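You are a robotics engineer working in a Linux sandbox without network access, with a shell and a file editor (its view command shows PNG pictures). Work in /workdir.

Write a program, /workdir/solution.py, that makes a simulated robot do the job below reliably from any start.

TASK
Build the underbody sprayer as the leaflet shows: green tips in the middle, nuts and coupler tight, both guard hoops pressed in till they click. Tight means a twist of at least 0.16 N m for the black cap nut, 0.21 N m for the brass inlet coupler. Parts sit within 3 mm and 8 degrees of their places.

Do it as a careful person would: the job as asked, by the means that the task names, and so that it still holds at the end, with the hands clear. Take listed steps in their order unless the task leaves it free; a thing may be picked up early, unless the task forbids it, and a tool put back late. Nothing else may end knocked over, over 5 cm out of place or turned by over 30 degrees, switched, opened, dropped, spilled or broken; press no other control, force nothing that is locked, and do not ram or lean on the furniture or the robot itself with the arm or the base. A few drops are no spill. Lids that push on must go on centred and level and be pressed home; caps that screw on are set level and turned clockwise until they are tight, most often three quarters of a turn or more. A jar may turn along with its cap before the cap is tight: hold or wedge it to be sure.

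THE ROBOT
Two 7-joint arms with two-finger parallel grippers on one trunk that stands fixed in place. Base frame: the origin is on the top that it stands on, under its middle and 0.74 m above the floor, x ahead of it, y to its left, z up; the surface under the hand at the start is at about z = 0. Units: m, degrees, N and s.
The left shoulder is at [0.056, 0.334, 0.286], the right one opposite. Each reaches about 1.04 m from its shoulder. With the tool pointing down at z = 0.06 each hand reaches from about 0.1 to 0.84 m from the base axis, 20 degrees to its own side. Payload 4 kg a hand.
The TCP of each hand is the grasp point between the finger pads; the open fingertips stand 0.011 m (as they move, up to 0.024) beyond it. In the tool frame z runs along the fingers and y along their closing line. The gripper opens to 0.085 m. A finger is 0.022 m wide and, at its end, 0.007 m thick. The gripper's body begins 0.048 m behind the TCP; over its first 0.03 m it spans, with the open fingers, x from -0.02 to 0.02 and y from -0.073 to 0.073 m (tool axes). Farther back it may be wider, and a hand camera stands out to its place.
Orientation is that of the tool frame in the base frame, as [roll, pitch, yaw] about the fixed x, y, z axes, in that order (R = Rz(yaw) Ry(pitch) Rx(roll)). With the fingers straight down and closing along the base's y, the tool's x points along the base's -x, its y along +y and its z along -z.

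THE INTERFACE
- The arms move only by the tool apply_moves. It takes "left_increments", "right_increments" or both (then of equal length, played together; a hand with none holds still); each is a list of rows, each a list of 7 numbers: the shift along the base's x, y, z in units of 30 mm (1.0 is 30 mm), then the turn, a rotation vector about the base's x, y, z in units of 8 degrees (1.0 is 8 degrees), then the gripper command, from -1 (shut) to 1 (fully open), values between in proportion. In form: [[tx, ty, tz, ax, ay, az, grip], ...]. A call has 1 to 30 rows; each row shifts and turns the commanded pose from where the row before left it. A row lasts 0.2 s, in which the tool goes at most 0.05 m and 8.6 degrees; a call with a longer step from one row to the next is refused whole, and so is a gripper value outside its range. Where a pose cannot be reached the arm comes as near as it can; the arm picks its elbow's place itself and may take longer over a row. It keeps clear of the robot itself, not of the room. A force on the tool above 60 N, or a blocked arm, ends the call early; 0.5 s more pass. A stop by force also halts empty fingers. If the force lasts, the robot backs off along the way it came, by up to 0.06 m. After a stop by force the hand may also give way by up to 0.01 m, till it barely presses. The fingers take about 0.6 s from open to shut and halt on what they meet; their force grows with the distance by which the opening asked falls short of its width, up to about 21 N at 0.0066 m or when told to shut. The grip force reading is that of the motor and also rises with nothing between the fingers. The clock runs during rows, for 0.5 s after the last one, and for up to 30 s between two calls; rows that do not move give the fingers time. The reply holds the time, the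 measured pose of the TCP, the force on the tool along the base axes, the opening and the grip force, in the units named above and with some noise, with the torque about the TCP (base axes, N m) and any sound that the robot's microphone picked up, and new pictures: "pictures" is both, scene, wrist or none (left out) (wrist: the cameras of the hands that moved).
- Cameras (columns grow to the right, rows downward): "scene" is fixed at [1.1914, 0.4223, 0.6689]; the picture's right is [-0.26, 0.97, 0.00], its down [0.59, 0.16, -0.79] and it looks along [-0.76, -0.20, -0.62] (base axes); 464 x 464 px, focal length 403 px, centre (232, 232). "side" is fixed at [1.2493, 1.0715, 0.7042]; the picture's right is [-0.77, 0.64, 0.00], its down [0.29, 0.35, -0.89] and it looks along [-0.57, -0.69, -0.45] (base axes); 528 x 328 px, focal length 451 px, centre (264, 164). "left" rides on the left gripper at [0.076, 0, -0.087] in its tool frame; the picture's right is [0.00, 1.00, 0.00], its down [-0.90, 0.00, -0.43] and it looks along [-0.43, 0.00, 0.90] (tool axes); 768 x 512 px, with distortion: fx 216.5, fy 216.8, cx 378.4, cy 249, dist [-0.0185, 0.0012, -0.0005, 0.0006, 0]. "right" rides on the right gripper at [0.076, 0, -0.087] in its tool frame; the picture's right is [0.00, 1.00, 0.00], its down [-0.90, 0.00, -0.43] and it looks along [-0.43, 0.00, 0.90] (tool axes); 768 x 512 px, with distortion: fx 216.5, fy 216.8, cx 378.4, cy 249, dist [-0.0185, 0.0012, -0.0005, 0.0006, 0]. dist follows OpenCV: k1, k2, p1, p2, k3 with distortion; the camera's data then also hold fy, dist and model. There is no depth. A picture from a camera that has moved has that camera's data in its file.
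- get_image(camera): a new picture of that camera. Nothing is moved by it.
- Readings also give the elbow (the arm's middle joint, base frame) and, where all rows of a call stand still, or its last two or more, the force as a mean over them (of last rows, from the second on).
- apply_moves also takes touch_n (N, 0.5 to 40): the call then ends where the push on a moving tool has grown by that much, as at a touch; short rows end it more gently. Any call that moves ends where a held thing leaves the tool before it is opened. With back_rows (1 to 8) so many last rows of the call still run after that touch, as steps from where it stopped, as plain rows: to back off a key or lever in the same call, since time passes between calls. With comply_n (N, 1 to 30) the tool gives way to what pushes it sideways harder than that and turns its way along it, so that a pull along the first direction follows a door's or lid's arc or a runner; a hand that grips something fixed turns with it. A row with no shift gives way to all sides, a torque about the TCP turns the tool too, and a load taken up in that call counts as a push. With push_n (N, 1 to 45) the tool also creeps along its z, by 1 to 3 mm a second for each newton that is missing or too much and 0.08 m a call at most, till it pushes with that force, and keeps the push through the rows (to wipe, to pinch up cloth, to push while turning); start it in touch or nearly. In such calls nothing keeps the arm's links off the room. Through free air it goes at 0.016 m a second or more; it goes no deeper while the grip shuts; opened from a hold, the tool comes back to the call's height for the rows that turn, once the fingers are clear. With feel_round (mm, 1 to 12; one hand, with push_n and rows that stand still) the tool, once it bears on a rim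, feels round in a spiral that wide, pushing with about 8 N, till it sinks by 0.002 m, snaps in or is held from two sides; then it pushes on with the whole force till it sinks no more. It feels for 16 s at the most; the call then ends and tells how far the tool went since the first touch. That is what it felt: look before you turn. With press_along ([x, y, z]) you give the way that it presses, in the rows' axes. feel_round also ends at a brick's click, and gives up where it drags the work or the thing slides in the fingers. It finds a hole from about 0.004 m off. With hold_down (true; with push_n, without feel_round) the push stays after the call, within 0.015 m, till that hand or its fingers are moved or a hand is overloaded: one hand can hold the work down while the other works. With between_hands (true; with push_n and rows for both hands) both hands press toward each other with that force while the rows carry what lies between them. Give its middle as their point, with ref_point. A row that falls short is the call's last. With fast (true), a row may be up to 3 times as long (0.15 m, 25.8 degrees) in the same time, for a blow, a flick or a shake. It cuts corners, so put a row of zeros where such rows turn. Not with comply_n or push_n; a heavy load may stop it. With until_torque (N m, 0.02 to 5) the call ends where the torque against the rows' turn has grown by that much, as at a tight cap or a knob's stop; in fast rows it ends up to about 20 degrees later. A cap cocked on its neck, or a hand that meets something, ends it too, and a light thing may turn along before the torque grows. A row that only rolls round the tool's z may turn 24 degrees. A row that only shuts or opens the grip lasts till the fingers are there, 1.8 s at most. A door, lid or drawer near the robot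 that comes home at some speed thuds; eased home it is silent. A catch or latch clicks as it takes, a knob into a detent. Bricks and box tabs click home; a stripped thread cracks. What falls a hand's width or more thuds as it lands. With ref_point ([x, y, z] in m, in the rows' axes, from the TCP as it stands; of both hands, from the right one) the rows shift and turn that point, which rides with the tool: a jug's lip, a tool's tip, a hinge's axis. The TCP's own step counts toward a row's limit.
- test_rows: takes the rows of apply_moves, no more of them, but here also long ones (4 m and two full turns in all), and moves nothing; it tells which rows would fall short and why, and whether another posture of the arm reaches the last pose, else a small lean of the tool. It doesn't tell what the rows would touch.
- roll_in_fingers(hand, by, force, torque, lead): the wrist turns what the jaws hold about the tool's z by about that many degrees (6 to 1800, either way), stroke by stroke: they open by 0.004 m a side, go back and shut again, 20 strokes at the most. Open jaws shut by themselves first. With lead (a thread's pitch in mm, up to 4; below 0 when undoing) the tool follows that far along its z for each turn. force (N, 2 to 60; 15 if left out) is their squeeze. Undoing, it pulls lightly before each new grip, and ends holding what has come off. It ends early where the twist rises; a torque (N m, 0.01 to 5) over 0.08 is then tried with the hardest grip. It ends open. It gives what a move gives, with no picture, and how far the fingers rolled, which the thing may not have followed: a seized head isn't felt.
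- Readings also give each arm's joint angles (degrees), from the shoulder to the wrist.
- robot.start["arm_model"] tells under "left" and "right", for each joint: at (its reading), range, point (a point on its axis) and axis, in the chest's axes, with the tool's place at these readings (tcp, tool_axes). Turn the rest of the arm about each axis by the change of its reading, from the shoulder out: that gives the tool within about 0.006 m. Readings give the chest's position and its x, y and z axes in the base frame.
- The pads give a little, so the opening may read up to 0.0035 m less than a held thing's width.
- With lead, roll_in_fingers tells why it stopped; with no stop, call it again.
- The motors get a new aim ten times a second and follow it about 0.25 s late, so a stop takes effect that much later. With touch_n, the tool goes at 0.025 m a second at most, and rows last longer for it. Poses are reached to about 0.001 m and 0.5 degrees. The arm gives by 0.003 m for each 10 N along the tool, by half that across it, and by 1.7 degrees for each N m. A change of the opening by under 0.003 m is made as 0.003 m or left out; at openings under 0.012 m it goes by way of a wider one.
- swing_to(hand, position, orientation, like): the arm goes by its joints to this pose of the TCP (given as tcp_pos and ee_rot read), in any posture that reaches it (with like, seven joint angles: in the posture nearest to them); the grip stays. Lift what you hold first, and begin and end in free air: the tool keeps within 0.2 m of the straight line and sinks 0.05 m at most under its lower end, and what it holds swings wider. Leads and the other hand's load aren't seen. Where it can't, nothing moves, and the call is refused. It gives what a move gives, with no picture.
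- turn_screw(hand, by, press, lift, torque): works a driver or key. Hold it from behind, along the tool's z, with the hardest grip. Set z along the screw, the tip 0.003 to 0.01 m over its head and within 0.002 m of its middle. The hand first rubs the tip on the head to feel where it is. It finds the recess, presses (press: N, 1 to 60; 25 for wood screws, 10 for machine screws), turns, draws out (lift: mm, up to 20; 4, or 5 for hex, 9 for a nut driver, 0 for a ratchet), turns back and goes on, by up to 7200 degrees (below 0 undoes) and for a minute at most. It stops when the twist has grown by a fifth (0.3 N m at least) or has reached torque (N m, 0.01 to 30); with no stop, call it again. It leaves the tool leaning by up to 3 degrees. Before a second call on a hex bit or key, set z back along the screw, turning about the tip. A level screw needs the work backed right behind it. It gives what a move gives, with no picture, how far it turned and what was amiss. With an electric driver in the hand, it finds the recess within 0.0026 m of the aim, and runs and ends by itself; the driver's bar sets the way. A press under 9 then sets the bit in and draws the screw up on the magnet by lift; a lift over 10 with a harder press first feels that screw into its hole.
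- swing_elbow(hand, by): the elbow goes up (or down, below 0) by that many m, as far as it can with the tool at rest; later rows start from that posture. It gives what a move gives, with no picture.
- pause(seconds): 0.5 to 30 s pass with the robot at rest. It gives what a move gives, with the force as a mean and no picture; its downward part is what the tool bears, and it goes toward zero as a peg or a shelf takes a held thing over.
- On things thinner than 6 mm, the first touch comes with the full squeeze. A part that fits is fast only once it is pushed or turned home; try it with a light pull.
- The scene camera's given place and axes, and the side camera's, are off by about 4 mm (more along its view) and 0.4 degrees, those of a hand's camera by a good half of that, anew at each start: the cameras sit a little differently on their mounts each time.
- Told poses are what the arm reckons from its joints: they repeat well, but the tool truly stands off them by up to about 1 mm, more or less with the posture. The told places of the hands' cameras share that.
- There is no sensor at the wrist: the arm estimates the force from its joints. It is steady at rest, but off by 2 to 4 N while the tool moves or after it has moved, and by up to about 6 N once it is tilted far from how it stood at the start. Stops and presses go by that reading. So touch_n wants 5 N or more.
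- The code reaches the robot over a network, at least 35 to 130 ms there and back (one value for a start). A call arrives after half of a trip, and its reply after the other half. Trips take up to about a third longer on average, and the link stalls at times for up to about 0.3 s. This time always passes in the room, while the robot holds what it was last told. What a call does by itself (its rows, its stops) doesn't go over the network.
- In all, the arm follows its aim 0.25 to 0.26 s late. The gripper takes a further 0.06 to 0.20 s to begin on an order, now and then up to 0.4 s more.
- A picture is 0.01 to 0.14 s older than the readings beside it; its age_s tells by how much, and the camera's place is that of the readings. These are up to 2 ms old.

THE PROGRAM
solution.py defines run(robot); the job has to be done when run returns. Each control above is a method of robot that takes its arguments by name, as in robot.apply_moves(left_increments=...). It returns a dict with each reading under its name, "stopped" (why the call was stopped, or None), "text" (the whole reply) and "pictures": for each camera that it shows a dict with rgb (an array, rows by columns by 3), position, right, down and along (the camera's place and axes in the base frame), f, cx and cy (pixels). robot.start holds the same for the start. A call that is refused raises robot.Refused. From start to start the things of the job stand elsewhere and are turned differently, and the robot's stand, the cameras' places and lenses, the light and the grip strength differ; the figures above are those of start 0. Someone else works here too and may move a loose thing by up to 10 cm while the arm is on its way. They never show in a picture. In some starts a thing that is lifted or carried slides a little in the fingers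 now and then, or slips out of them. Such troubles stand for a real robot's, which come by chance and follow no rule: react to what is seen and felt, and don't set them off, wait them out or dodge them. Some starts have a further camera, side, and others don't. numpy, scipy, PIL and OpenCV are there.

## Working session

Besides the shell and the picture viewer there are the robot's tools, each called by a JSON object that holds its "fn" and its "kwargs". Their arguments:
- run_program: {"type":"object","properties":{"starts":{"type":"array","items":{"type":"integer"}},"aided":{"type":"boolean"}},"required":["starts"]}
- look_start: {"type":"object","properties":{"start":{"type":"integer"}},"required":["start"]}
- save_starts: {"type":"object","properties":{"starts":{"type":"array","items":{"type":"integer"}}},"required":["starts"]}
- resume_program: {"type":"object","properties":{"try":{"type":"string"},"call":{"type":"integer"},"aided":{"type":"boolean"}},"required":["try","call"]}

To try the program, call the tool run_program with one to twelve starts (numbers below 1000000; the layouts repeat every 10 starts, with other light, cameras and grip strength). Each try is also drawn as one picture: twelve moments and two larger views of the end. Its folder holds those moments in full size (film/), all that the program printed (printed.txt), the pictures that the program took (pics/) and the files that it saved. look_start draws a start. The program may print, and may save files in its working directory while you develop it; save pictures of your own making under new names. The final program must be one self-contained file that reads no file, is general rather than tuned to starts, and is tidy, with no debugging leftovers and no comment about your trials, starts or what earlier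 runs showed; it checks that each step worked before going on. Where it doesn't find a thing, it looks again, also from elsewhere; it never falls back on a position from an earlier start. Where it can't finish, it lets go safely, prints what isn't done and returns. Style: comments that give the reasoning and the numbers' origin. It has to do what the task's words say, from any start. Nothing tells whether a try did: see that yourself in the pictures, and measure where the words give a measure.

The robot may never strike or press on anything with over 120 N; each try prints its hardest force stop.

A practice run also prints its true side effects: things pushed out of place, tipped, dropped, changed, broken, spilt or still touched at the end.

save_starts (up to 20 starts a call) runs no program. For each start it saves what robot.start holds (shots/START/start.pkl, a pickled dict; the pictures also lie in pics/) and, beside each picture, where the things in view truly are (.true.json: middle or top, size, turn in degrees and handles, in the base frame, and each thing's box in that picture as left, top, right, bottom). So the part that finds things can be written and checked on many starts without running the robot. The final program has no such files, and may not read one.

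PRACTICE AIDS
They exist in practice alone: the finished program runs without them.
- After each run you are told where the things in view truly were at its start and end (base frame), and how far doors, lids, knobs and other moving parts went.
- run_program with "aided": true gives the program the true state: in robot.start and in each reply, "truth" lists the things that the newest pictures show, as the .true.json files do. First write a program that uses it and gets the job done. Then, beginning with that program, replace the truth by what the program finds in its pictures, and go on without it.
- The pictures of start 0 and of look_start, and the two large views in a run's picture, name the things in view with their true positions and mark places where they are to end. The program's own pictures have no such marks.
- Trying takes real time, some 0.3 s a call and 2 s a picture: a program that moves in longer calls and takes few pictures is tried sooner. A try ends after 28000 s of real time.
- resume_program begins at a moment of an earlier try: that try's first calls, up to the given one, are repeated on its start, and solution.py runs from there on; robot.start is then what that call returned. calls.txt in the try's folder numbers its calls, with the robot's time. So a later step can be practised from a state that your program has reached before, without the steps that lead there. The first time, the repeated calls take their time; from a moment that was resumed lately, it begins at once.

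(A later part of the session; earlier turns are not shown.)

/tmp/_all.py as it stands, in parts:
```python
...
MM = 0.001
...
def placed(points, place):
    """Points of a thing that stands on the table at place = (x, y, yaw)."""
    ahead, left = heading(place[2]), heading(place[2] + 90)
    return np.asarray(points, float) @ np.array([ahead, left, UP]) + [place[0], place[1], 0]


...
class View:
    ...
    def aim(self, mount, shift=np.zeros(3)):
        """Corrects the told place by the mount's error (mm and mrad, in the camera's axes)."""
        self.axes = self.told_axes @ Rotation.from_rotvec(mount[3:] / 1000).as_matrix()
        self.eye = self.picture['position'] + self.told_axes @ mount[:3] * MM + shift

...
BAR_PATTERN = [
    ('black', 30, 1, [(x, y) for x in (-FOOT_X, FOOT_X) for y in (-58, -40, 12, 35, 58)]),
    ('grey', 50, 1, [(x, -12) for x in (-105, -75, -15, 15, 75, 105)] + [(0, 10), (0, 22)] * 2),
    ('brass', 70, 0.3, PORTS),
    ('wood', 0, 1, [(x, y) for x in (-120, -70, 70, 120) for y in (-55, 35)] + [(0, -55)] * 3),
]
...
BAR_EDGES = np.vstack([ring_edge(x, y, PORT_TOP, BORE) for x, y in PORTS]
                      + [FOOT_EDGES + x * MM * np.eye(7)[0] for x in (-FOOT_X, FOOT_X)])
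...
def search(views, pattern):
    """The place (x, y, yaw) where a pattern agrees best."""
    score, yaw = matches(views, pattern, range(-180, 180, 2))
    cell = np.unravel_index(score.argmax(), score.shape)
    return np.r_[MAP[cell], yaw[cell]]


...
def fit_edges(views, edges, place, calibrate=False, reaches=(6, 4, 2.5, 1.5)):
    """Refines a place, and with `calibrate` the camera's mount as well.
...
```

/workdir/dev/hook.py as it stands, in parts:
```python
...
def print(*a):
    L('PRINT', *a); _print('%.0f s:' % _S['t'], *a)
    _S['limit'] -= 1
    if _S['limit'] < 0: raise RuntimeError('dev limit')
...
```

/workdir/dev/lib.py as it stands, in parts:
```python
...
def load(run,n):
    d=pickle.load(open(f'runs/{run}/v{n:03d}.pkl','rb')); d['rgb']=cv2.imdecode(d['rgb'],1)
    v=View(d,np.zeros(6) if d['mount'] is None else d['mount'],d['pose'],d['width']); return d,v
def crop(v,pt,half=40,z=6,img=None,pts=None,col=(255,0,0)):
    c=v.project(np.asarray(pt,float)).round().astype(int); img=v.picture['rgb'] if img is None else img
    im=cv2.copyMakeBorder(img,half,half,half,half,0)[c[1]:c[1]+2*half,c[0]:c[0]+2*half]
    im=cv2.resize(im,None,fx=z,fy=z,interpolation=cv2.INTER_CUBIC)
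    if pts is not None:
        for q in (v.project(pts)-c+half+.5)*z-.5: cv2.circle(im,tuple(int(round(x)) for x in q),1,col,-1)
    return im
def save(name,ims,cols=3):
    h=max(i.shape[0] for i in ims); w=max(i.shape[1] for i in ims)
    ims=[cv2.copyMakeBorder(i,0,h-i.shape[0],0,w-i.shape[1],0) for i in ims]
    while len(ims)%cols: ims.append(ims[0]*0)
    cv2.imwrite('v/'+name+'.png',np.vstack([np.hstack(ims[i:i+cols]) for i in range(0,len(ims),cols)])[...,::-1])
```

```bash
cd /workdir && cat dev/hook.py dev/lg.sh dev/lib.py dev/sub.py mk.sh; ls runs | tail -12
```

```text
# ======== development hooks
import pickle as _pk, time as _time, traceback as _tb
np.set_printoptions(precision=4, suppress=True, linewidth=250)
_log = open('log.txt', 'w'); _S = {'n': 0, 't': 0, 'calls': 0}
_print = print
def L(*a):
    _log.write('%6.1f ' % _S['t'] + ' '.join(str(b) for b in a) + '\n'); _log.flush()
_S['limit'] = 8
def print(*a):
    L('PRINT', *a); _print('%.0f s:' % _S['t'], *a)
    _S['limit'] -= 1
    if _S['limit'] < 0: raise RuntimeError('dev limit')
def _mm(p): return ' '.join('%.1f' % v for v in np.asarray(p) * ([1000] * 3 + [1] * 3)[:len(p)])
def _part(p): return '%s [%s] yaw %.0f tilt %.0f score %.2f' % (p.kind.name, _mm(p.middle), wrap(p.yaw), p.tilt, p.score)
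def _grasp(g): return 'None' if not g else '%s pose [%s] open %.1f cost %.1f' % (_part(g.part), _mm(g.pose), g.opening * 1000, g.cost) + (' -> %s tool %s' % (_part(g.goal), make_pose(np.zeros(3), g.axes)[3:].round()) if g.goal else '')
class _Robot:
    def __init__(s, r): s.r = r; s.start = r.start; s.Refused = r.Refused
    def __getattr__(s, name):
        f = getattr(s.r, name)
        def call(**kw):
            _S['calls'] += 1
            r = f(**kw)
            if name == 'get_image':
                _S['truth'] = r.get('truth'); return r
            _S['t'] = r['time_s']; e = r['left_ee_rot']
            rows = kw.get('left_increments', [])
            extra = [l for l in r['text'].split('\n') if not l.startswith(('left', 'right', 'chest', 'time_s', 'truth', 'stopped', 'pictures')) and l.strip()]
            L('  #%d' % _S['calls'], name[:5], len(rows), {k: v for k, v in kw.items() if 'incr' not in k} or '', 'p [%s]' % _mm([*r['left_tcp_pos'], e[2], -e[1], wrap(e[0] - 180)]), 'F', r['left_ft_force'], 'Mz', r['left_moment'][2], 'w %.1f' % (r['left_grip_width'] * 1000), 'J', [round(j) for j in r['left_joint angles']], 'ez %.2f' % r['left_elbow'][2], ('STOP ' + r['stopped'][:110]) if r['stopped'] else '', ' | '.join(x[:160] for x in extra if not (r['stopped'] and r['stopped'][:30] in x)))
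            return r
        return call
def _wrap(owner, name, after=None, before=None):
    g = globals(); f = getattr(owner, name) if owner else g[name]
    def w(*a, **k):
        if before: before(*a, **k)
        r = f(*a, **k)
        if after: after(r, *a, **k)
        return r
    setattr(owner, name, w) if owner else g.__setitem__(name, w)
def _saveview(v, job):
    d = dict(v.picture); d.update(pose=job.arm.pose, width=job.arm.width, mount=job.mount, truth=_S.get('truth'), inside=job.inside if job.held else None, held=job.held.part.kind.name if job.held else None, bar=job.bench.bar, tray=job.bench.tray)
    d['rgb'] = cv2.imencode('.png', d['rgb'])[1]
    _pk.dump(d, open('v%03d.pkl' % _S['n'], 'wb')); L('VIEW', _S['n']); _S['n'] += 1
    if job.held and job.bench.top is not None:
        ax = rot(*job.arm.pose[3:]); mid = job.arm.pose[:3] + ax @ job.inside; tr = ''
        c = [t for t in _S.get('truth') or [] if job.held.part.kind.family in t['name']]
        if c:
            t = min(c, key=lambda t: np.linalg.norm(t['centre'] - mid))
            p0 = job.held.part; half = {'strainer': .0155, 'tip': .011, 'nut': .0125, 'coupler': .026, 'hoop': .049}[p0.kind.family]
            ctr = job.arm.pose[:3] + ax @ (job.inside + (p0.at(half) - p0.middle) @ rot(*job.held.pose[3:]))
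            tr = 'TRUE off %s tilt %s' % (_mm((t['centre'] - ctr) @ rot(job.arm.pose[3])), t['tilt'])
        if job.held.part.upright:
            p = replace(job.held.part, middle=mid, yaw=job.held.part.yaw + job.arm.pose[3] - job.held.pose[3])
            _, f = _fit(p, [Patch(v, p.kind, p.middle, job.bench.top)], p.at(0)[2])
            L('INHAND', p.kind.name, 'shift', _mm((f.middle - p.middle) @ rot(job.arm.pose[3])), 'score %.2f' % f.score, tr)
_fit = fit_part
_wrap(Job, 'view', _saveview)
_wrap(Job, 'survey', lambda r, j, *a: [L('SURVEY bar', j.bench.bar, 'tray', j.bench.tray, 'leaflet', j.bench.leaflet, 'mount', j.mount)] + [L('   ', _part(p)) for p in j.bench.loose])
_wrap(Job, 'take', before=lambda j, g: L('TAKE', _grasp(g), 'for', g.seat.spot))
_wrap(Job, 'replan', lambda r, *a: L('REPLAN', _grasp(r)))
_wrap(Job, 'put', before=lambda j: L('PUT', j.held.seat.kind.name, j.held.seat.spot))
_wrap(Job, 'finish', lambda r, j, s: L('DONE', s.kind.name, s.spot, 'turned %.0f' % s.turned))
_wrap(Job, 'insert', lambda r, j, s, p: L('INSERTED', r, 'above rest %.1f' % ((j.arm.pose[2] - p[2]) * 1000), 'nudge', _mm(j.arm.pose[:2] - p[:2])))
_wrap(Screwing, 'feel', lambda r, s: L('FEEL mean %.2f peak %.2f zero %.2f sd %.2f turned %.0f' % (*r, np.mean(s.idle), np.std(s.idle), s.seat.turned)))
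_wrap(Screwing, 'run', before=lambda s, a, b: L('SCREW', s.tilt, a, b))
_wrap(Job, 'set_down', before=lambda j: L('SETDOWN', _part(j.held.goal)))
_wrap(Bench, 'locate', lambda r, b, s, v: L('LOCATE', _part(r), 'off bar model', _mm(r.middle - b.mounted(s).middle)))
_wrap(Bench, 'see_mounted', lambda r, b, s, v: L('SEEN', r and _part(r)))
_wrap(None, 'fit_edges', lambda r, v, e, *a, **k: L('edges', len(e), r[0], 'share %.2f' % r[2]))
_wrap(None, 'identify', lambda r, s, v, *a: len(v) == 2 and L('identify', _part(r)))
_run = run
def run(robot):
    t0 = _time.time()
    try:
        _run(_Robot(robot))
    except Exception:
        L(_tb.format_exc()); _print(_tb.format_exc()[-700:])
    _print('wall %.0f s, sim %.0f s, %d pictures' % (_time.time() - t0, _S['t'], _S['n']))
#!/bin/bash
# lg.sh run from to : compact log
awk -v a=$2 -v b=$3 '$1+0>=a && $1+0<=b' /workdir/runs/$1/log.txt | sed -e 's/ apply//' -e 's/ J \[[^]]*\] ez [0-9.]*//' -e "s/'//g" -e 's/  */ /g' | cut -c1-${4:-200}
import sys,glob,pickle,time
sys.path[:0]=['dev','.']
import numpy as np
np.set_printoptions(precision=3,suppress=True,linewidth=200)
from geo import tile,dots
_src=''.join(open(f).read() for f in sorted(glob.glob('src/[0-9]_*.py')))
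open('/tmp/_all.py','w').write(_src)
exec(compile(_src,'/tmp/_all.py','exec'))
def pics(run,pat='m*'): return [pickle.load(open(f,'rb')) for f in sorted(glob.glob(f'{run}/{pat}.pkl'))]
def grey3(m): return np.dstack([np.clip(m*255,0,255).astype(np.uint8)]*3)
def truths(P):
    T={}
    for p in P:
        for t in p['truth'] or []: T[(t['name'],tuple(t['centre']))]=t
    return list(T.values())

def old_view(p,m,w=.085):
    C=np.array([p['right'],p['down'],p['along']]).T; T=np.array([[0,1,0],[-.9026,0,-.4305],[-.4305,0,.9026]]).T
    R=Rotation.from_matrix(C@T.T).as_matrix(); return View(p,m,make_pose(p['position']-R@CAMERA,R),w)

def load(run,n):
    d=pickle.load(open(f'runs/{run}/v{n:03d}.pkl','rb')); d['rgb']=cv2.imdecode(d['rgb'],1)
    v=View(d,np.zeros(6) if d['mount'] is None else d['mount'],d['pose'],d['width']); return d,v
def crop(v,pt,half=40,z=6,img=None,pts=None,col=(255,0,0)):
    c=v.project(np.asarray(pt,float)).round().astype(int); img=v.picture['rgb'] if img is None else img
    im=cv2.copyMakeBorder(img,half,half,half,half,0)[c[1]:c[1]+2*half,c[0]:c[0]+2*half]
    im=cv2.resize(im,None,fx=z,fy=z,interpolation=cv2.INTER_CUBIC)
    if pts is not None:
        for q in (v.project(pts)-c+half+.5)*z-.5: cv2.circle(im,tuple(int(round(x)) for x in q),1,col,-1)
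    return im
def save(name,ims,cols=3):
    h=max(i.shape[0] for i in ims); w=max(i.shape[1] for i in ims)
    ims=[cv2.copyMakeBorder(i,0,h-i.shape[0],0,w-i.shape[1],0) for i in ims]
    while len(ims)%cols: ims.append(ims[0]*0)
    cv2.imwrite('v/'+name+'.png',np.vstack([np.hstack(ims[i:i+cols]) for i in range(0,len(ims),cols)])[...,::-1])
def sub(f,a,b):
    f='/workdir/'+(f if '/' in f else __import__('glob').glob(f'/workdir/src/{f}_*.py')[0][9:])
    s=open(f).read(); assert s.count(a)==1,(f,a,s.count(a)); open(f,'w').write(s.replace(a,b))
#!/bin/bash
# mk.sh [extra files]: builds solution.py; with "final" without the hooks
cd /workdir
if [ "$1" = final ]; then cat src/[0-9]_*.py > solution.py; else cat src/[0-9]_*.py dev/hook.py "$@" > solution.py; fi
python3 -m py_compile solution.py && wc -l solution.py
007_start0
008_start0
009_start0
009_start6
010_start0
010_start6
011_start0
012_start0
013_start31
013_start33
013_start37
013_start39
```

```bash
cd /workdir && dev/lg.sh 013_start37 0 110 220 | grep -v " #" | head -40; python3 - <<'E'
exec(open('dev/lib.py').read())
ims=[]
for n in range(0,6):
    d,v=load('013_start37',n); ims.append(cv2.resize(d['rgb'],None,fx=.75,fy=.75,interpolation=cv2.INTER_AREA))
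    if n==2: print([ (t['name'],t['centre'],t.get('turn')) for t in d['truth'] if 'bar' in t['name'] or 'tray' in t['name']], d['truth'][0].keys())
save('a',ims,3)
E
```

```text
 12.4 VIEW 0
 15.3 VIEW 1
 18.2 VIEW 2
 22.9 VIEW 3
 25.6 VIEW 4
 25.6 edges 260 [ 0.294 0.1864 -175.3739] share 0.30
 28.6 VIEW 5
 30.3 VIEW 6
 32.0 VIEW 7
 32.0 edges 270 [0.6283 0.1679 0.3468] share 0.07
 32.0 edges 270 [ 0.6284 0.1704 179.62 ] share 0.09
 32.0 PRINT Trying again: the tray is not clearly seen.
 37.5 VIEW 8
 42.2 VIEW 9
 44.9 VIEW 10
 44.9 edges 260 [ 0.2939 0.1856 -175.5182] share 0.17
 44.9 PRINT Trying again: the bar is not clearly seen.
 50.2 VIEW 11
 55.0 VIEW 12
 57.7 VIEW 13
 57.7 edges 260 [ 0.2946 0.1885 -174.9518] share 0.21
 57.7 PRINT Trying again: the bar is not clearly seen.
 63.1 VIEW 14
 67.9 VIEW 15
 70.6 VIEW 16
 70.6 edges 260 [ 0.2922 0.1875 -174.7949] share 0.15
 70.6 PRINT Trying again: the bar is not clearly seen.
 76.0 VIEW 17
 80.7 VIEW 18
 83.4 VIEW 19
 83.4 edges 260 [ 0.2937 0.1864 -175.3281] share 0.18
 83.4 PRINT Trying again: the bar is not clearly seen.
 88.8 VIEW 20
 93.5 VIEW 21
 96.2 VIEW 22
 96.2 edges 260 [ 0.2939 0.1888 -175.0907] share 0.18
 96.2 PRINT Trying again: the bar is not clearly seen.
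 101.7 VIEW 23
 106.4 VIEW 24
 109.2 VIEW 25
[('spray bar', [0.295, 0.188, 0.039], None)] dict_keys(['name', 'centre', 'size', 'yaw', 'tilt', 'foot_top_z'])
```

View /workdir/v/a.png

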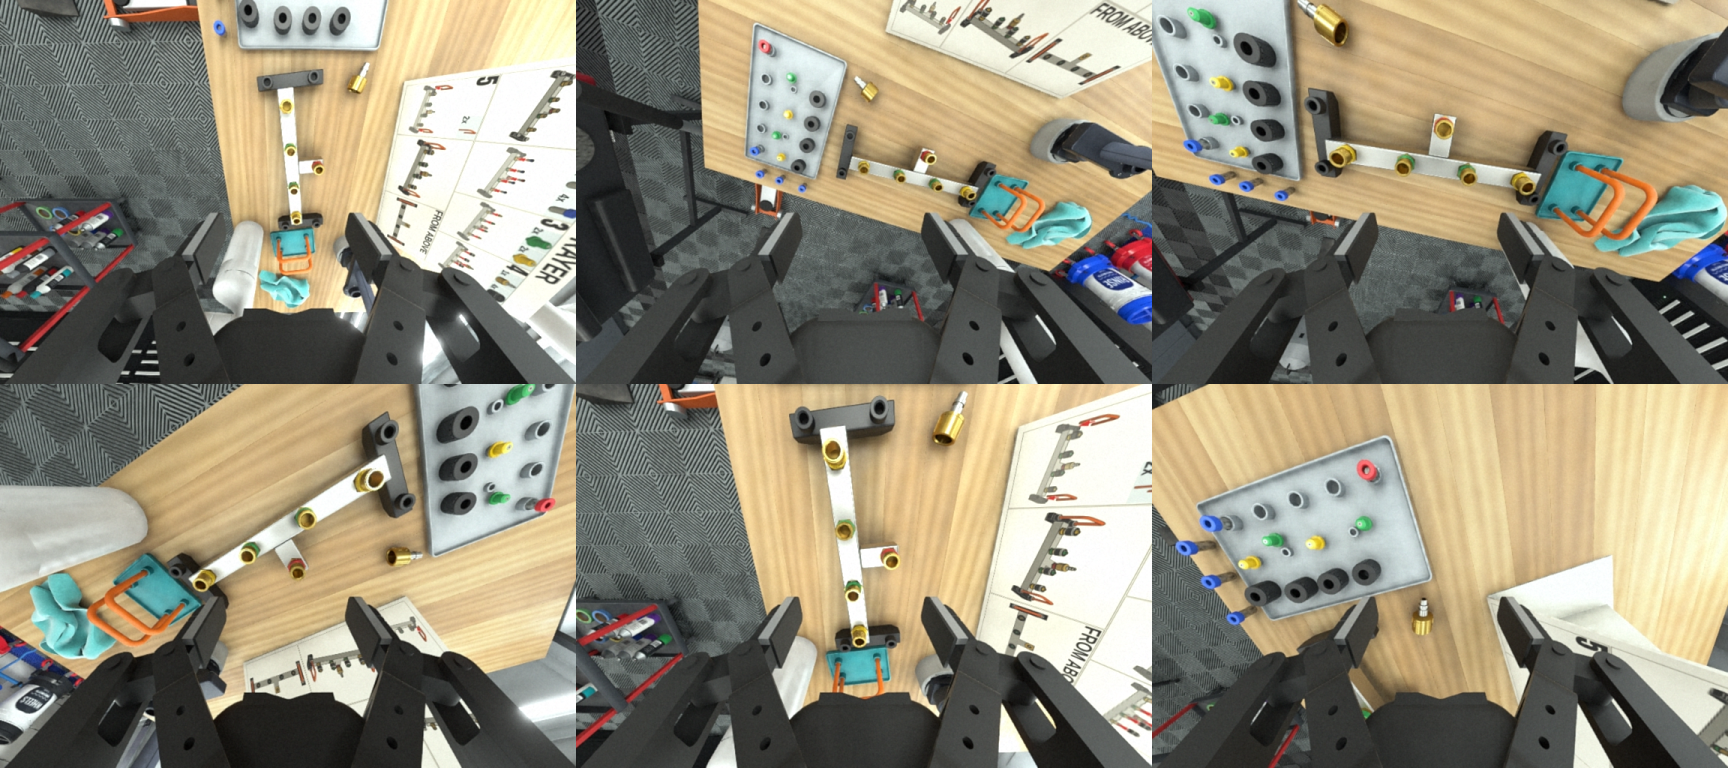

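```bash
cd /workdir && python3 - <<'E'
exec(open('dev/lib.py').read())
V=[load('013_start37',n)[1] for n in range(0,8)]
t=time.time(); p0=search(V[:5],BAR_PATTERN); print(p0,time.time()-t)
bar,mount,share=fit_edges(V[2:5],BAR_EDGES,p0,True); print(bar,mount,share,time.time()-t)
ims=[]
for v in V[2:5]:
    for spot in [(-178,0,30),(0,0,60),(178,0,30)]:
        ims.append(crop(v,placed(np.array(spot)*MM,bar),half=70,z=4,pts=placed(BAR_EDGES[:,:3],bar)))
save('a',ims,3)
for v in V: v.aim(np.zeros(6))
for reaches in [(6,4,2.5,1.5),(9,6,6,4,4,2.5,2.5,1.5)]:
  for d in [(0,0,0),(0,0,1),(0,0,2),(0,0,-1),(.003,0,0),(0,.003,0)]:
    for v in V: v.aim(np.zeros(6))
    print(reaches[0],d,*fit_edges(V[2:5],BAR_EDGES,p0+d,True,reaches))
E
```

```text
[   0.292    0.188 -174.   ] 0.550743579864502
[   0.294    0.186 -175.374] [-1.437 13.942 -0.94  37.311  6.907 25.825] 0.2971246006389776 0.6721220016479492
6 (0, 0, 0) [   0.294    0.186 -175.374] [-1.437 13.942 -0.94  37.311  6.907 25.825] 0.2971246006389776
6 (0, 0, 1) [   0.294    0.186 -175.31 ] [-0.981 13.411 -1.061 34.299  5.827 25.449] 0.3019169329073482
6 (0, 0, 2) [   0.294    0.186 -174.596] [-1.051 12.362 -1.178 29.599  8.888 14.237] 0.3258785942492013
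6 (0, 0, -1) [   0.295    0.187 -175.227] [-1.881  8.206  3.836 21.563  4.083 18.602] 0.40570522979397783
6 (0.003, 0, 0) [   0.296    0.188 -174.162] [-1.296  1.464  6.303 -4.438  3.144  1.669] 0.7629513343799058
6 (0, 0.003, 0) [   0.294    0.186 -174.867] [-1.681 13.932 -0.922 36.805  9.68  18.782] 0.3104
9 (0, 0, 0) [   0.294    0.186 -176.074] [-0.75  10.611 -0.727 24.828  2.574 33.558] 0.3370429252782194
9 (0, 0, 1) [   0.294    0.186 -175.818] [-1.07  10.937 -0.726 26.07   4.293 30.243] 0.3386327503974563
9 (0, 0, 2) [   0.294    0.186 -175.725] [-1.096 10.834 -0.765 25.668  4.779 28.67 ] 0.3386327503974563
9 (0, 0, -1) [   0.296    0.188 -174.194] [-1.252  2.24   6.31  -0.787  2.564  2.331] 0.6087636932707355
9 (0.003, 0, 0) [   0.296    0.188 -174.17 ] [-1.316  1.305  6.393 -5.146  3.216  1.779] 0.7472527472527473
9 (0, 0.003, 0) [   0.296    0.188 -174.134] [-1.381  1.646  6.23  -3.615  3.539  1.213] 0.7456828885400314
```

View /workdir/v/a.png

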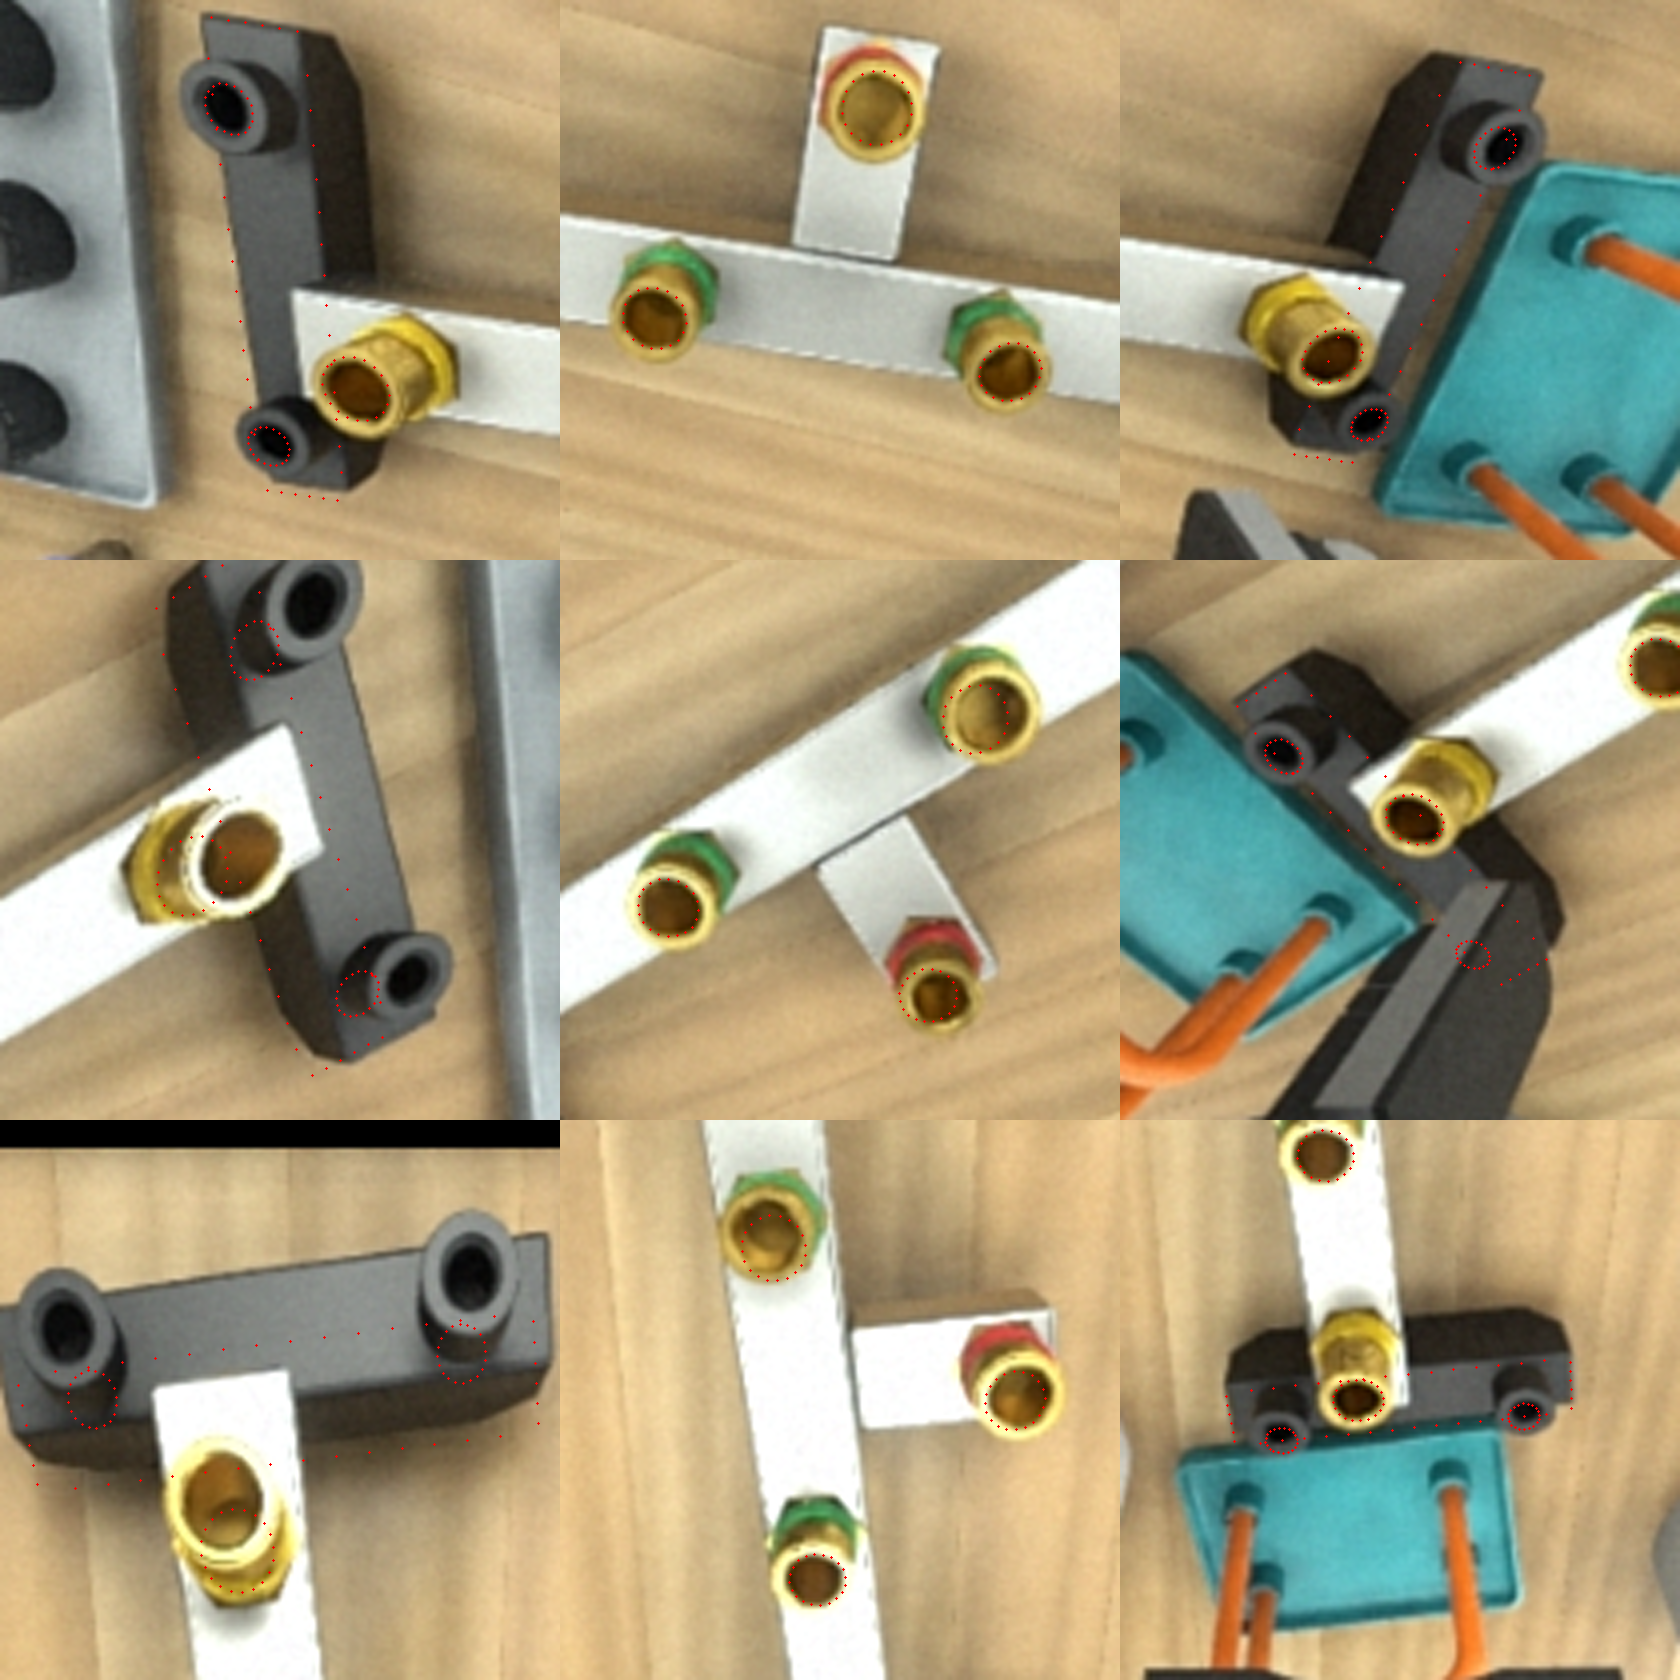

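```bash
cd /workdir && dev/lg.sh 013_start33 945 1115 250 | grep -v "^ *[0-9.]* edges" | awk 'NR<70' | cut -c1-230
```

```text
 949.9 #643 24 p [529.2 247.3 71.3 -10.9 -36.3 0.0] F [-1.8, 2.2, 1.6] Mz 0.22 w 32.0 
 952.0 #644 8 {touch_n: 8} p [529.0 247.3 33.7 -10.9 -36.4 0.0] F [-2.2, 0.2, 0.1] Mz 0.06 w 32.0 
 954.7 #645 11 {touch_n: 5} p [529.4 247.0 28.3 -10.9 -36.3 0.1] F [-1.8, 0.6, 1.9] Mz 0.13 w 32.0 STOP stopped in row 10 (left hand): the force on the tool changed by as much as was asked; the commanded pose now l 
 955.8 #646 1 p [529.4 247.1 28.3 -10.9 -36.3 0.1] F [-1.7, 0.6, 1.4] Mz 0.15 w 39.9 
 957.4 #647 5 p [529.3 247.1 73.8 -10.9 -36.3 0.1] F [-0.3, 1.5, 1.7] Mz 0.09 w 39.9 
 957.4 TAKE brass coupler [520.0 248.0 12.5] yaw 169 tilt 0 score 0.00 pose [520.0 248.0 31.9 -10.0 0.0 0.0] open 42.0 cost 0.0 for (0, 46)
 959.4 #648 6 p [444.9 261.1 85.3 -9.8 -0.1 -0.2] F [-0.9, 1.6, 0.7] Mz -0.1 w 43.2 
 959.4 VIEW 96
 959.4 REPLAN brass coupler [519.1 249.4 12.5] yaw 169 tilt 0 score 0.00 pose [519.1 249.4 31.9 -10.0 0.0 0.0] open 42.0 cost 0.0
 960.8 #650 3 p [519.5 248.9 76.7 -9.7 -0.2 -0.2] F [-0.3, 0.6, 1.4] Mz 0.04 w 43.2 
 960.8 VIEW 97
 960.8 identify brass coupler [518.7 249.5 12.5] yaw 169 tilt 0 score 0.80
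 962.0 #652 1 p [519.2 248.9 76.8 -9.7 -0.2 -0.2] F [-0.2, 0.6, 1.4] Mz 0.05 w 43.2 
 964.7 #653 11 {touch_n: 8} p [518.7 249.8 31.3 -10.2 0.2 -0.1] F [0.8, 1.3, 1.5] Mz 0.12 w 43.2 
 966.1 #654 1 p [518.7 249.7 31.5 -10.2 0.2 -0.2] F [1.0, 1.6, 1.6] Mz 0.11 w 32.0 
 968.3 #655 8 p [518.8 249.2 76.8 -10.2 0.2 -0.2] F [0.7, 2.7, -0.6] Mz -0.08 w 32.0 
 968.3 PUT brass coupler (0, 46)
 969.6 #656 14 p [519.1 249.4 161.6 -10.2 0.3 -0.1] F [0.0, 1.8, 1.6] Mz -0.14 w 0.0 STOP stopped in row 3 (left hand): the held thing left the tool; the commanded pose is now the measured one 
 969.6 PRINT Trying again: the arm did not arrive (stopped in row 3 (left hand): the held thing left the tool; the commanded pose is now the measured one).
 971.0 #657 1 p [519.1 249.5 161.5 -10.1 0.2 -0.1] F [0.0, 2.2, 1.5] Mz -0.08 w 8.0 
 973.0 #658 7 p [519.1 249.8 232.0 -10.2 0.3 -0.1] F [-0.7, 3.5, 0.1] Mz 0.0 w 8.0 
 975.5 #659 10 p [377.9 120.7 203.3 -75.2 0.2 0.2] F [-1.1, 2.5, 0.8] Mz 0.03 w 8.0 
 975.5 VIEW 98
 980.1 #661 20 p [376.3 109.3 202.7 65.2 -0.0 0.0] F [-1.2, 2.0, 1.8] Mz 0.07 w 8.0 
 980.1 VIEW 99
 982.8 #663 10 p [380.5 114.8 196.9 0.1 4.9 -0.2] F [-0.1, 2.2, 0.9] Mz 0.01 w 8.0 
 982.8 VIEW 100
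 985.1 #665 7 p [606.4 15.4 142.8 -14.5 8.0 0.0] F [-0.8, 2.5, 1.6] Mz -0.08 w 8.0 
 985.1 VIEW 101
 986.8 #667 5 p [605.5 169.0 143.0 -8.1 8.3 -0.2] F [-1.4, 3.0, 2.2] Mz -0.02 w 8.0 
 986.8 VIEW 102
 988.6 #669 5 p [604.8 311.3 143.3 -1.1 8.3 -0.1] F [-1.4, 1.5, 1.1] Mz -0.04 w 8.0 
 988.6 VIEW 103
 988.6 SURVEY bar [ 0.4086 0.1189 176.2684] tray [0.7181 0.1637 2.7415] leaflet [ 0.319 -0.061 174. ] mount [ 1.849 -0.1316 -2.611 1.5308 2.1338 -1.4312]
 988.6 brass coupler [537.5 212.3 18.2] yaw -62 tilt 108 score 0.91
 988.6 TAKE brass coupler [537.5 212.3 18.2] yaw -62 tilt 108 score 0.91 pose [537.5 212.3 34.1 -61.9 -0.0 0.0] open 42.0 cost 8.9 -> brass coupler [520.0 296.0 15.9] yaw 85 tilt 90 score 0.00 tool [85. 18. 0.] for (0, 46)
 993.3 #671 10 p [501.9 278.4 91.2 -61.9 -0.1 0.3] F [0.7, 1.7, 2.0] Mz 0.03 w 42.0 
 993.3 VIEW 104
 993.3 REPLAN brass coupler [537.5 212.3 18.2] yaw -62 tilt 108 score 0.91 pose [537.5 212.3 34.1 -61.9 -0.0 0.0] open 42.0 cost 8.9 -> brass coupler [520.0 296.0 15.9] yaw 85 tilt 90 score 0.00 tool [85. 18. 0.]
 994.9 #673 3 p [537.7 211.8 79.2 -61.8 -0.1 0.0] F [-0.6, 2.3, 1.2] Mz 0.0 w 42.0 
 994.9 VIEW 105
 994.9 identify brass coupler [536.6 212.1 18.2] yaw -62 tilt 108 score 0.91
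 994.9 REPLAN brass coupler [536.6 212.1 18.2] yaw -62 tilt 108 score 0.91 pose [536.6 212.1 34.1 -62.0 -0.0 0.0] open 42.0 cost 8.9 -> brass coupler [520.0 296.0 15.9] yaw 85 tilt 90 score 0.00 tool [85. 18. 0.]
 996.3 #675 1 p [536.4 212.0 79.5 -61.8 -0.0 0.0] F [-0.5, 2.2, 1.1] Mz 0.06 w 42.0 
 999.1 #676 11 {touch_n: 8} p [536.4 212.2 33.3 -62.3 -0.0 0.0] F [0.0, 2.2, 1.9] Mz 0.08 w 42.0 
1000.2 #677 1 p [536.4 212.2 33.4 -62.3 -0.0 0.0] F [0.0, 2.3, 2.0] Mz 0.08 w 31.6 
1002.4 #678 8 p [536.3 212.2 79.0 -62.3 -0.0 0.0] F [-1.3, 2.3, 0.8] Mz -0.03 w 31.6 
1002.4 SETDOWN brass coupler [520.0 296.0 15.9] yaw 85 tilt 90 score 0.00
1005.7 #679 20 p [525.1 268.8 75.9 42.8 12.9 -0.1] F [-0.3, 2.5, 0.9] Mz -0.02 w 0.0 STOP stopped in row 15 (left hand): the held thing left the tool; the commanded pose is now the measured one 
1005.7 PRINT Trying again: the arm did not arrive (stopped in row 15 (left hand): the held thing left the tool; the commanded pose is now the measured one).
1007.1 #680 1 p [525.1 268.7 75.8 42.8 12.9 -0.1] F [-0.3, 2.4, 1.1] Mz -0.06 w 8.0 
1009.1 #681 7 p [525.3 268.4 145.9 42.8 12.9 -0.2] F [0.0, 1.7, 0.6] Mz -0.12 w 8.0 
1013.0 #682 17 p [432.4 107.0 203.5 -75.1 -0.3 -0.1] F [-0.5, 1.2, 1.0] Mz 0.2 w 8.0 
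1013.0 VIEW 106
1017.6 #684 20 p [430.8 95.7 204.1 65.2 -0.1 0.1] F [0.5, 1.4, 2.3] Mz 0.02 w 8.0 
1017.6 VIEW 107
1020.3 #686 10 p [435.3 101.1 197.6 0.1 5.0 0.1] F [0.4, 2.5, 1.0] Mz -0.07 w 8.0 
1020.3 VIEW 108
1022.6 #688 7 p [661.4 1.3 142.9 -13.9 7.9 0.0] F [-0.7, 2.0, 0.5] Mz -0.01 w 8.0 
1022.6 VIEW 109
1024.4 #690 5 p [660.0 155.4 143.4 -8.0 8.2 -0.2] F [-0.6, 1.0, 0.1] Mz -0.03 w 8.0 
1024.4 VIEW 110
1026.2 #692 5 p [659.4 298.4 143.3 -1.6 8.1 -0.1] F [-0.4, 0.3, 3.1] Mz 0.08 w 8.0 
1026.2 VIEW 111
1026.2 identify brass coupler [248.3 147.6 12.5] yaw 0 tilt 0 score 0.24
1026.2 identify brass coupler [196.8 127.6 12.5] yaw 0 tilt 0 score 0.20
1026.2 SURVEY bar [ 0.4087 0.1187 176.2471] tray [0.7181 0.1636 2.7331] leaflet [ 0.319 -0.058 174. ] mount [ 1.849 -0.1316 -2.611 1.5308 2.1338 -1.4312]
1030.9 #694 11 p [349.1 21.4 159.6 42.8 0.2 -0.2] F [0.5, 2.4, 1.2] Mz -0.03 w 8.0 
1030.9 VIEW 112
```

```bash
cd /workdir && ls runs/013_start33 | grep -v pkl; dev/lg.sh 013_start33 1026 1400 200 | grep -v " #" | grep -v edges | grep -v VIEW | cut -c1-190; python3 - <<'E'
exec(open('dev/lib.py').read())
ims=[]
for n in (106,107,108,109,110,111):
    d,v=load('013_start33',n); ims.append(cv2.resize(d['rgb'],None,fx=.75,fy=.75,interpolation=cv2.INTER_AREA))
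    print([ (t['name'],t['centre'],t.get('tilt'),t['yaw']) for t in d['truth'] if 'coupl' in t['name']])
save('a',ims,3)
E
```

```text
calls.txt
film
film.png
log.txt
pics
printed.txt
solution.py
1026.2 identify brass coupler [248.3 147.6 12.5] yaw 0 tilt 0 score 0.24
1026.2 identify brass coupler [196.8 127.6 12.5] yaw 0 tilt 0 score 0.20
1026.2 SURVEY bar [ 0.4087 0.1187 176.2471] tray [0.7181 0.1636 2.7331] leaflet [ 0.319 -0.058 174. ] mount [ 1.849 -0.1316 -2.611 1.5308 2.1338 -1.4312]
1030.9 SEEN None
1030.9 PRINT Trying again: no brass coupler is found within reach.
1044.1 PRINT Trying again: the bar is not clearly seen.
1062.4 identify brass coupler [255.4 148.1 12.5] yaw 0 tilt 0 score 0.22
1062.4 SURVEY bar [ 0.4087 0.119 176.2419] tray [0.7182 0.1638 2.7098] leaflet [ 0.319 -0.058 174. ] mount [ 1.849 -0.1316 -2.611 1.5308 2.1338 -1.4312]
1067.0 SEEN None
1067.0 PRINT Trying again: no brass coupler is found within reach.
1086.1 identify brass coupler [246.4 140.6 12.5] yaw 0 tilt 0 score 0.24
1086.1 identify brass coupler [197.6 173.2 12.5] yaw 0 tilt 0 score 0.23
1086.1 identify brass coupler [192.7 117.9 12.5] yaw 0 tilt 0 score 0.22
1086.1 SURVEY bar [ 0.4085 0.1188 176.2476] tray [0.7182 0.1638 2.6916] leaflet [ 0.319 -0.061 174. ] mount [ 1.849 -0.1316 -2.611 1.5308 2.1338 -1.4312]
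1091.5 SEEN None
1091.5 PRINT Trying again: no brass coupler is found within reach.
1110.5 identify brass coupler [543.6 320.5 19.0] yaw -22 tilt 106 score 0.90
1110.5 SURVEY bar [ 0.4085 0.119 176.2358] tray [0.718 0.1634 2.7274] leaflet [ 0.319 -0.061 174. ] mount [ 1.849 -0.1316 -2.611 1.5308 2.1338 -1.4312]
1110.5 brass coupler [543.6 320.5 19.0] yaw -22 tilt 106 score 0.90
1110.5 TAKE brass coupler [543.6 320.5 19.0] yaw -22 tilt 106 score 0.90 pose [543.6 320.5 34.9 -21.7 -0.0 0.0] open 42.0 cost 8.7 -> brass coupler [520.0 248.0 15.9] yaw 79 tilt 90 score 0.
1114.3 REPLAN brass coupler [543.6 320.5 19.0] yaw -22 tilt 106 score 0.90 pose [543.6 320.5 34.9 -21.7 -0.0 0.0] open 42.0 cost 8.7 -> brass coupler [520.0 248.0 15.9] yaw 79 tilt 90 score 
1115.9 identify brass coupler [542.9 320.1 17.9] yaw -19 tilt 107 score 0.93
1115.9 REPLAN brass coupler [542.9 320.1 17.9] yaw -19 tilt 107 score 0.90 pose [542.9 320.1 33.8 -19.1 -0.0 0.0] open 42.0 cost 8.8 -> brass coupler [520.0 248.0 15.9] yaw 79 tilt 90 score 
1123.9 SETDOWN brass coupler [520.0 248.0 15.9] yaw 79 tilt 90 score 0.00
1134.6 TAKE brass coupler [520.0 248.0 15.9] yaw 79 tilt 90 score 0.00 pose [522.4 260.7 25.2 -100.8 54.0 0.0] open 42.0 cost 2.6 -> brass coupler [520.0 248.0 12.5] yaw 169 tilt 0 score 0.0
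1142.5 REPLAN brass coupler [520.0 248.0 15.9] yaw 79 tilt 90 score 0.00 pose [522.4 260.7 25.2 -100.8 54.0 0.0] open 42.0 cost 2.6 -> brass coupler [520.0 248.0 12.5] yaw 169 tilt 0 score 0
1144.7 identify brass coupler [518.4 248.9 15.3] yaw 80 tilt 92 score 0.87
1144.7 REPLAN brass coupler [518.4 248.9 15.3] yaw 80 tilt 92 score 0.00 pose [520.7 261.6 24.7 -100.2 54.0 -0.0] open 42.0 cost 2.7 -> brass coupler [520.0 248.0 12.5] yaw 169 tilt 0 score 
1152.3 SETDOWN brass coupler [520.0 248.0 12.5] yaw 169 tilt 0 score 0.00
1164.0 TAKE brass coupler [520.0 248.0 12.5] yaw 169 tilt 0 score 0.00 pose [520.0 248.0 31.9 -10.0 0.0 0.0] open 42.0 cost 0.0 for (0, 46)
1166.1 REPLAN brass coupler [519.8 248.2 12.5] yaw 169 tilt 0 score 0.00 pose [519.8 248.2 31.9 -10.0 0.0 0.0] open 42.0 cost 0.0
1167.6 identify brass coupler [519.5 248.4 12.5] yaw 169 tilt 0 score 0.81
1175.4 PUT brass coupler (0, 46)
1178.8 INHAND brass coupler shift -1.1 -0.3 -0.0 score 0.87 TRUE off 0.2 1.0 -0.3 tilt 0
1178.8 SEEN red strainer [405.7 73.4 83.0] yaw 176 tilt 0 score 0.79
1178.8 LOCATE brass coupler [405.7 73.4 83.5] yaw 176 tilt 0 score 0.00 off bar model 0.2 0.3 0.0
1185.6 INSERTED True above rest -0.1 nudge -0.5 -0.6
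1189.3 SEEN brass coupler [405.5 73.4 83.5] yaw 176 tilt 0 score 0.84
1193.2 SCREW 0 42.675910598329594 -117.3240894016704
1234.2 FEEL mean -0.08 peak -0.08 zero 0.09 sd 0.07 turned 770
1244.3 FEEL mean -0.05 peak -0.01 zero 0.09 sd 0.08 turned 930
1260.2 FEEL mean 0.09 peak 0.18 zero 0.08 sd 0.08 turned 1110
1273.6 FEEL mean 0.21 peak 0.40 zero 0.07 sd 0.08 turned 1145
1277.6 DONE brass coupler (0, 46) turned 1180
1295.2 SURVEY bar [ 0.408 0.1203 175.7922] tray [0.718 0.1634 2.7274] leaflet [ 0.322 -0.058 174. ] mount [ 1.849 -0.1316 -2.611 1.5308 2.1338 -1.4312]
1295.2 orange hoop [94.1 163.2 74.0] yaw 13 tilt 0 score 0.83
1295.2 orange hoop [143.2 174.3 74.0] yaw 13 tilt 0 score 0.80
1295.2 TAKE orange hoop [94.1 163.2 74.0] yaw 13 tilt 0 score 0.83 pose [95.3 157.6 93.3 -77.4 -14.0 0.0] open 20.0 cost 0.9 for (-178, 0)
1298.2 PRINT Trying again: the arm did not arrive (out of reach).
1298.2 Traceback (most recent call last):
[('brass inlet coupler', [0.556, 0.315, 0.014], 111, -98.0)]
[('brass inlet coupler', [0.556, 0.315, 0.014], 111, -98.0)]
[('brass inlet coupler', [0.556, 0.315, 0.014], 111, -98.0)]
[('brass inlet coupler', [0.556, 0.315, 0.014], 111, -98.0)]
[('brass inlet coupler', [0.556, 0.315, 0.014], 111, -98.0)]
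[('brass inlet coupler', [0.556, 0.315, 0.014], 111, -98.0)]
```

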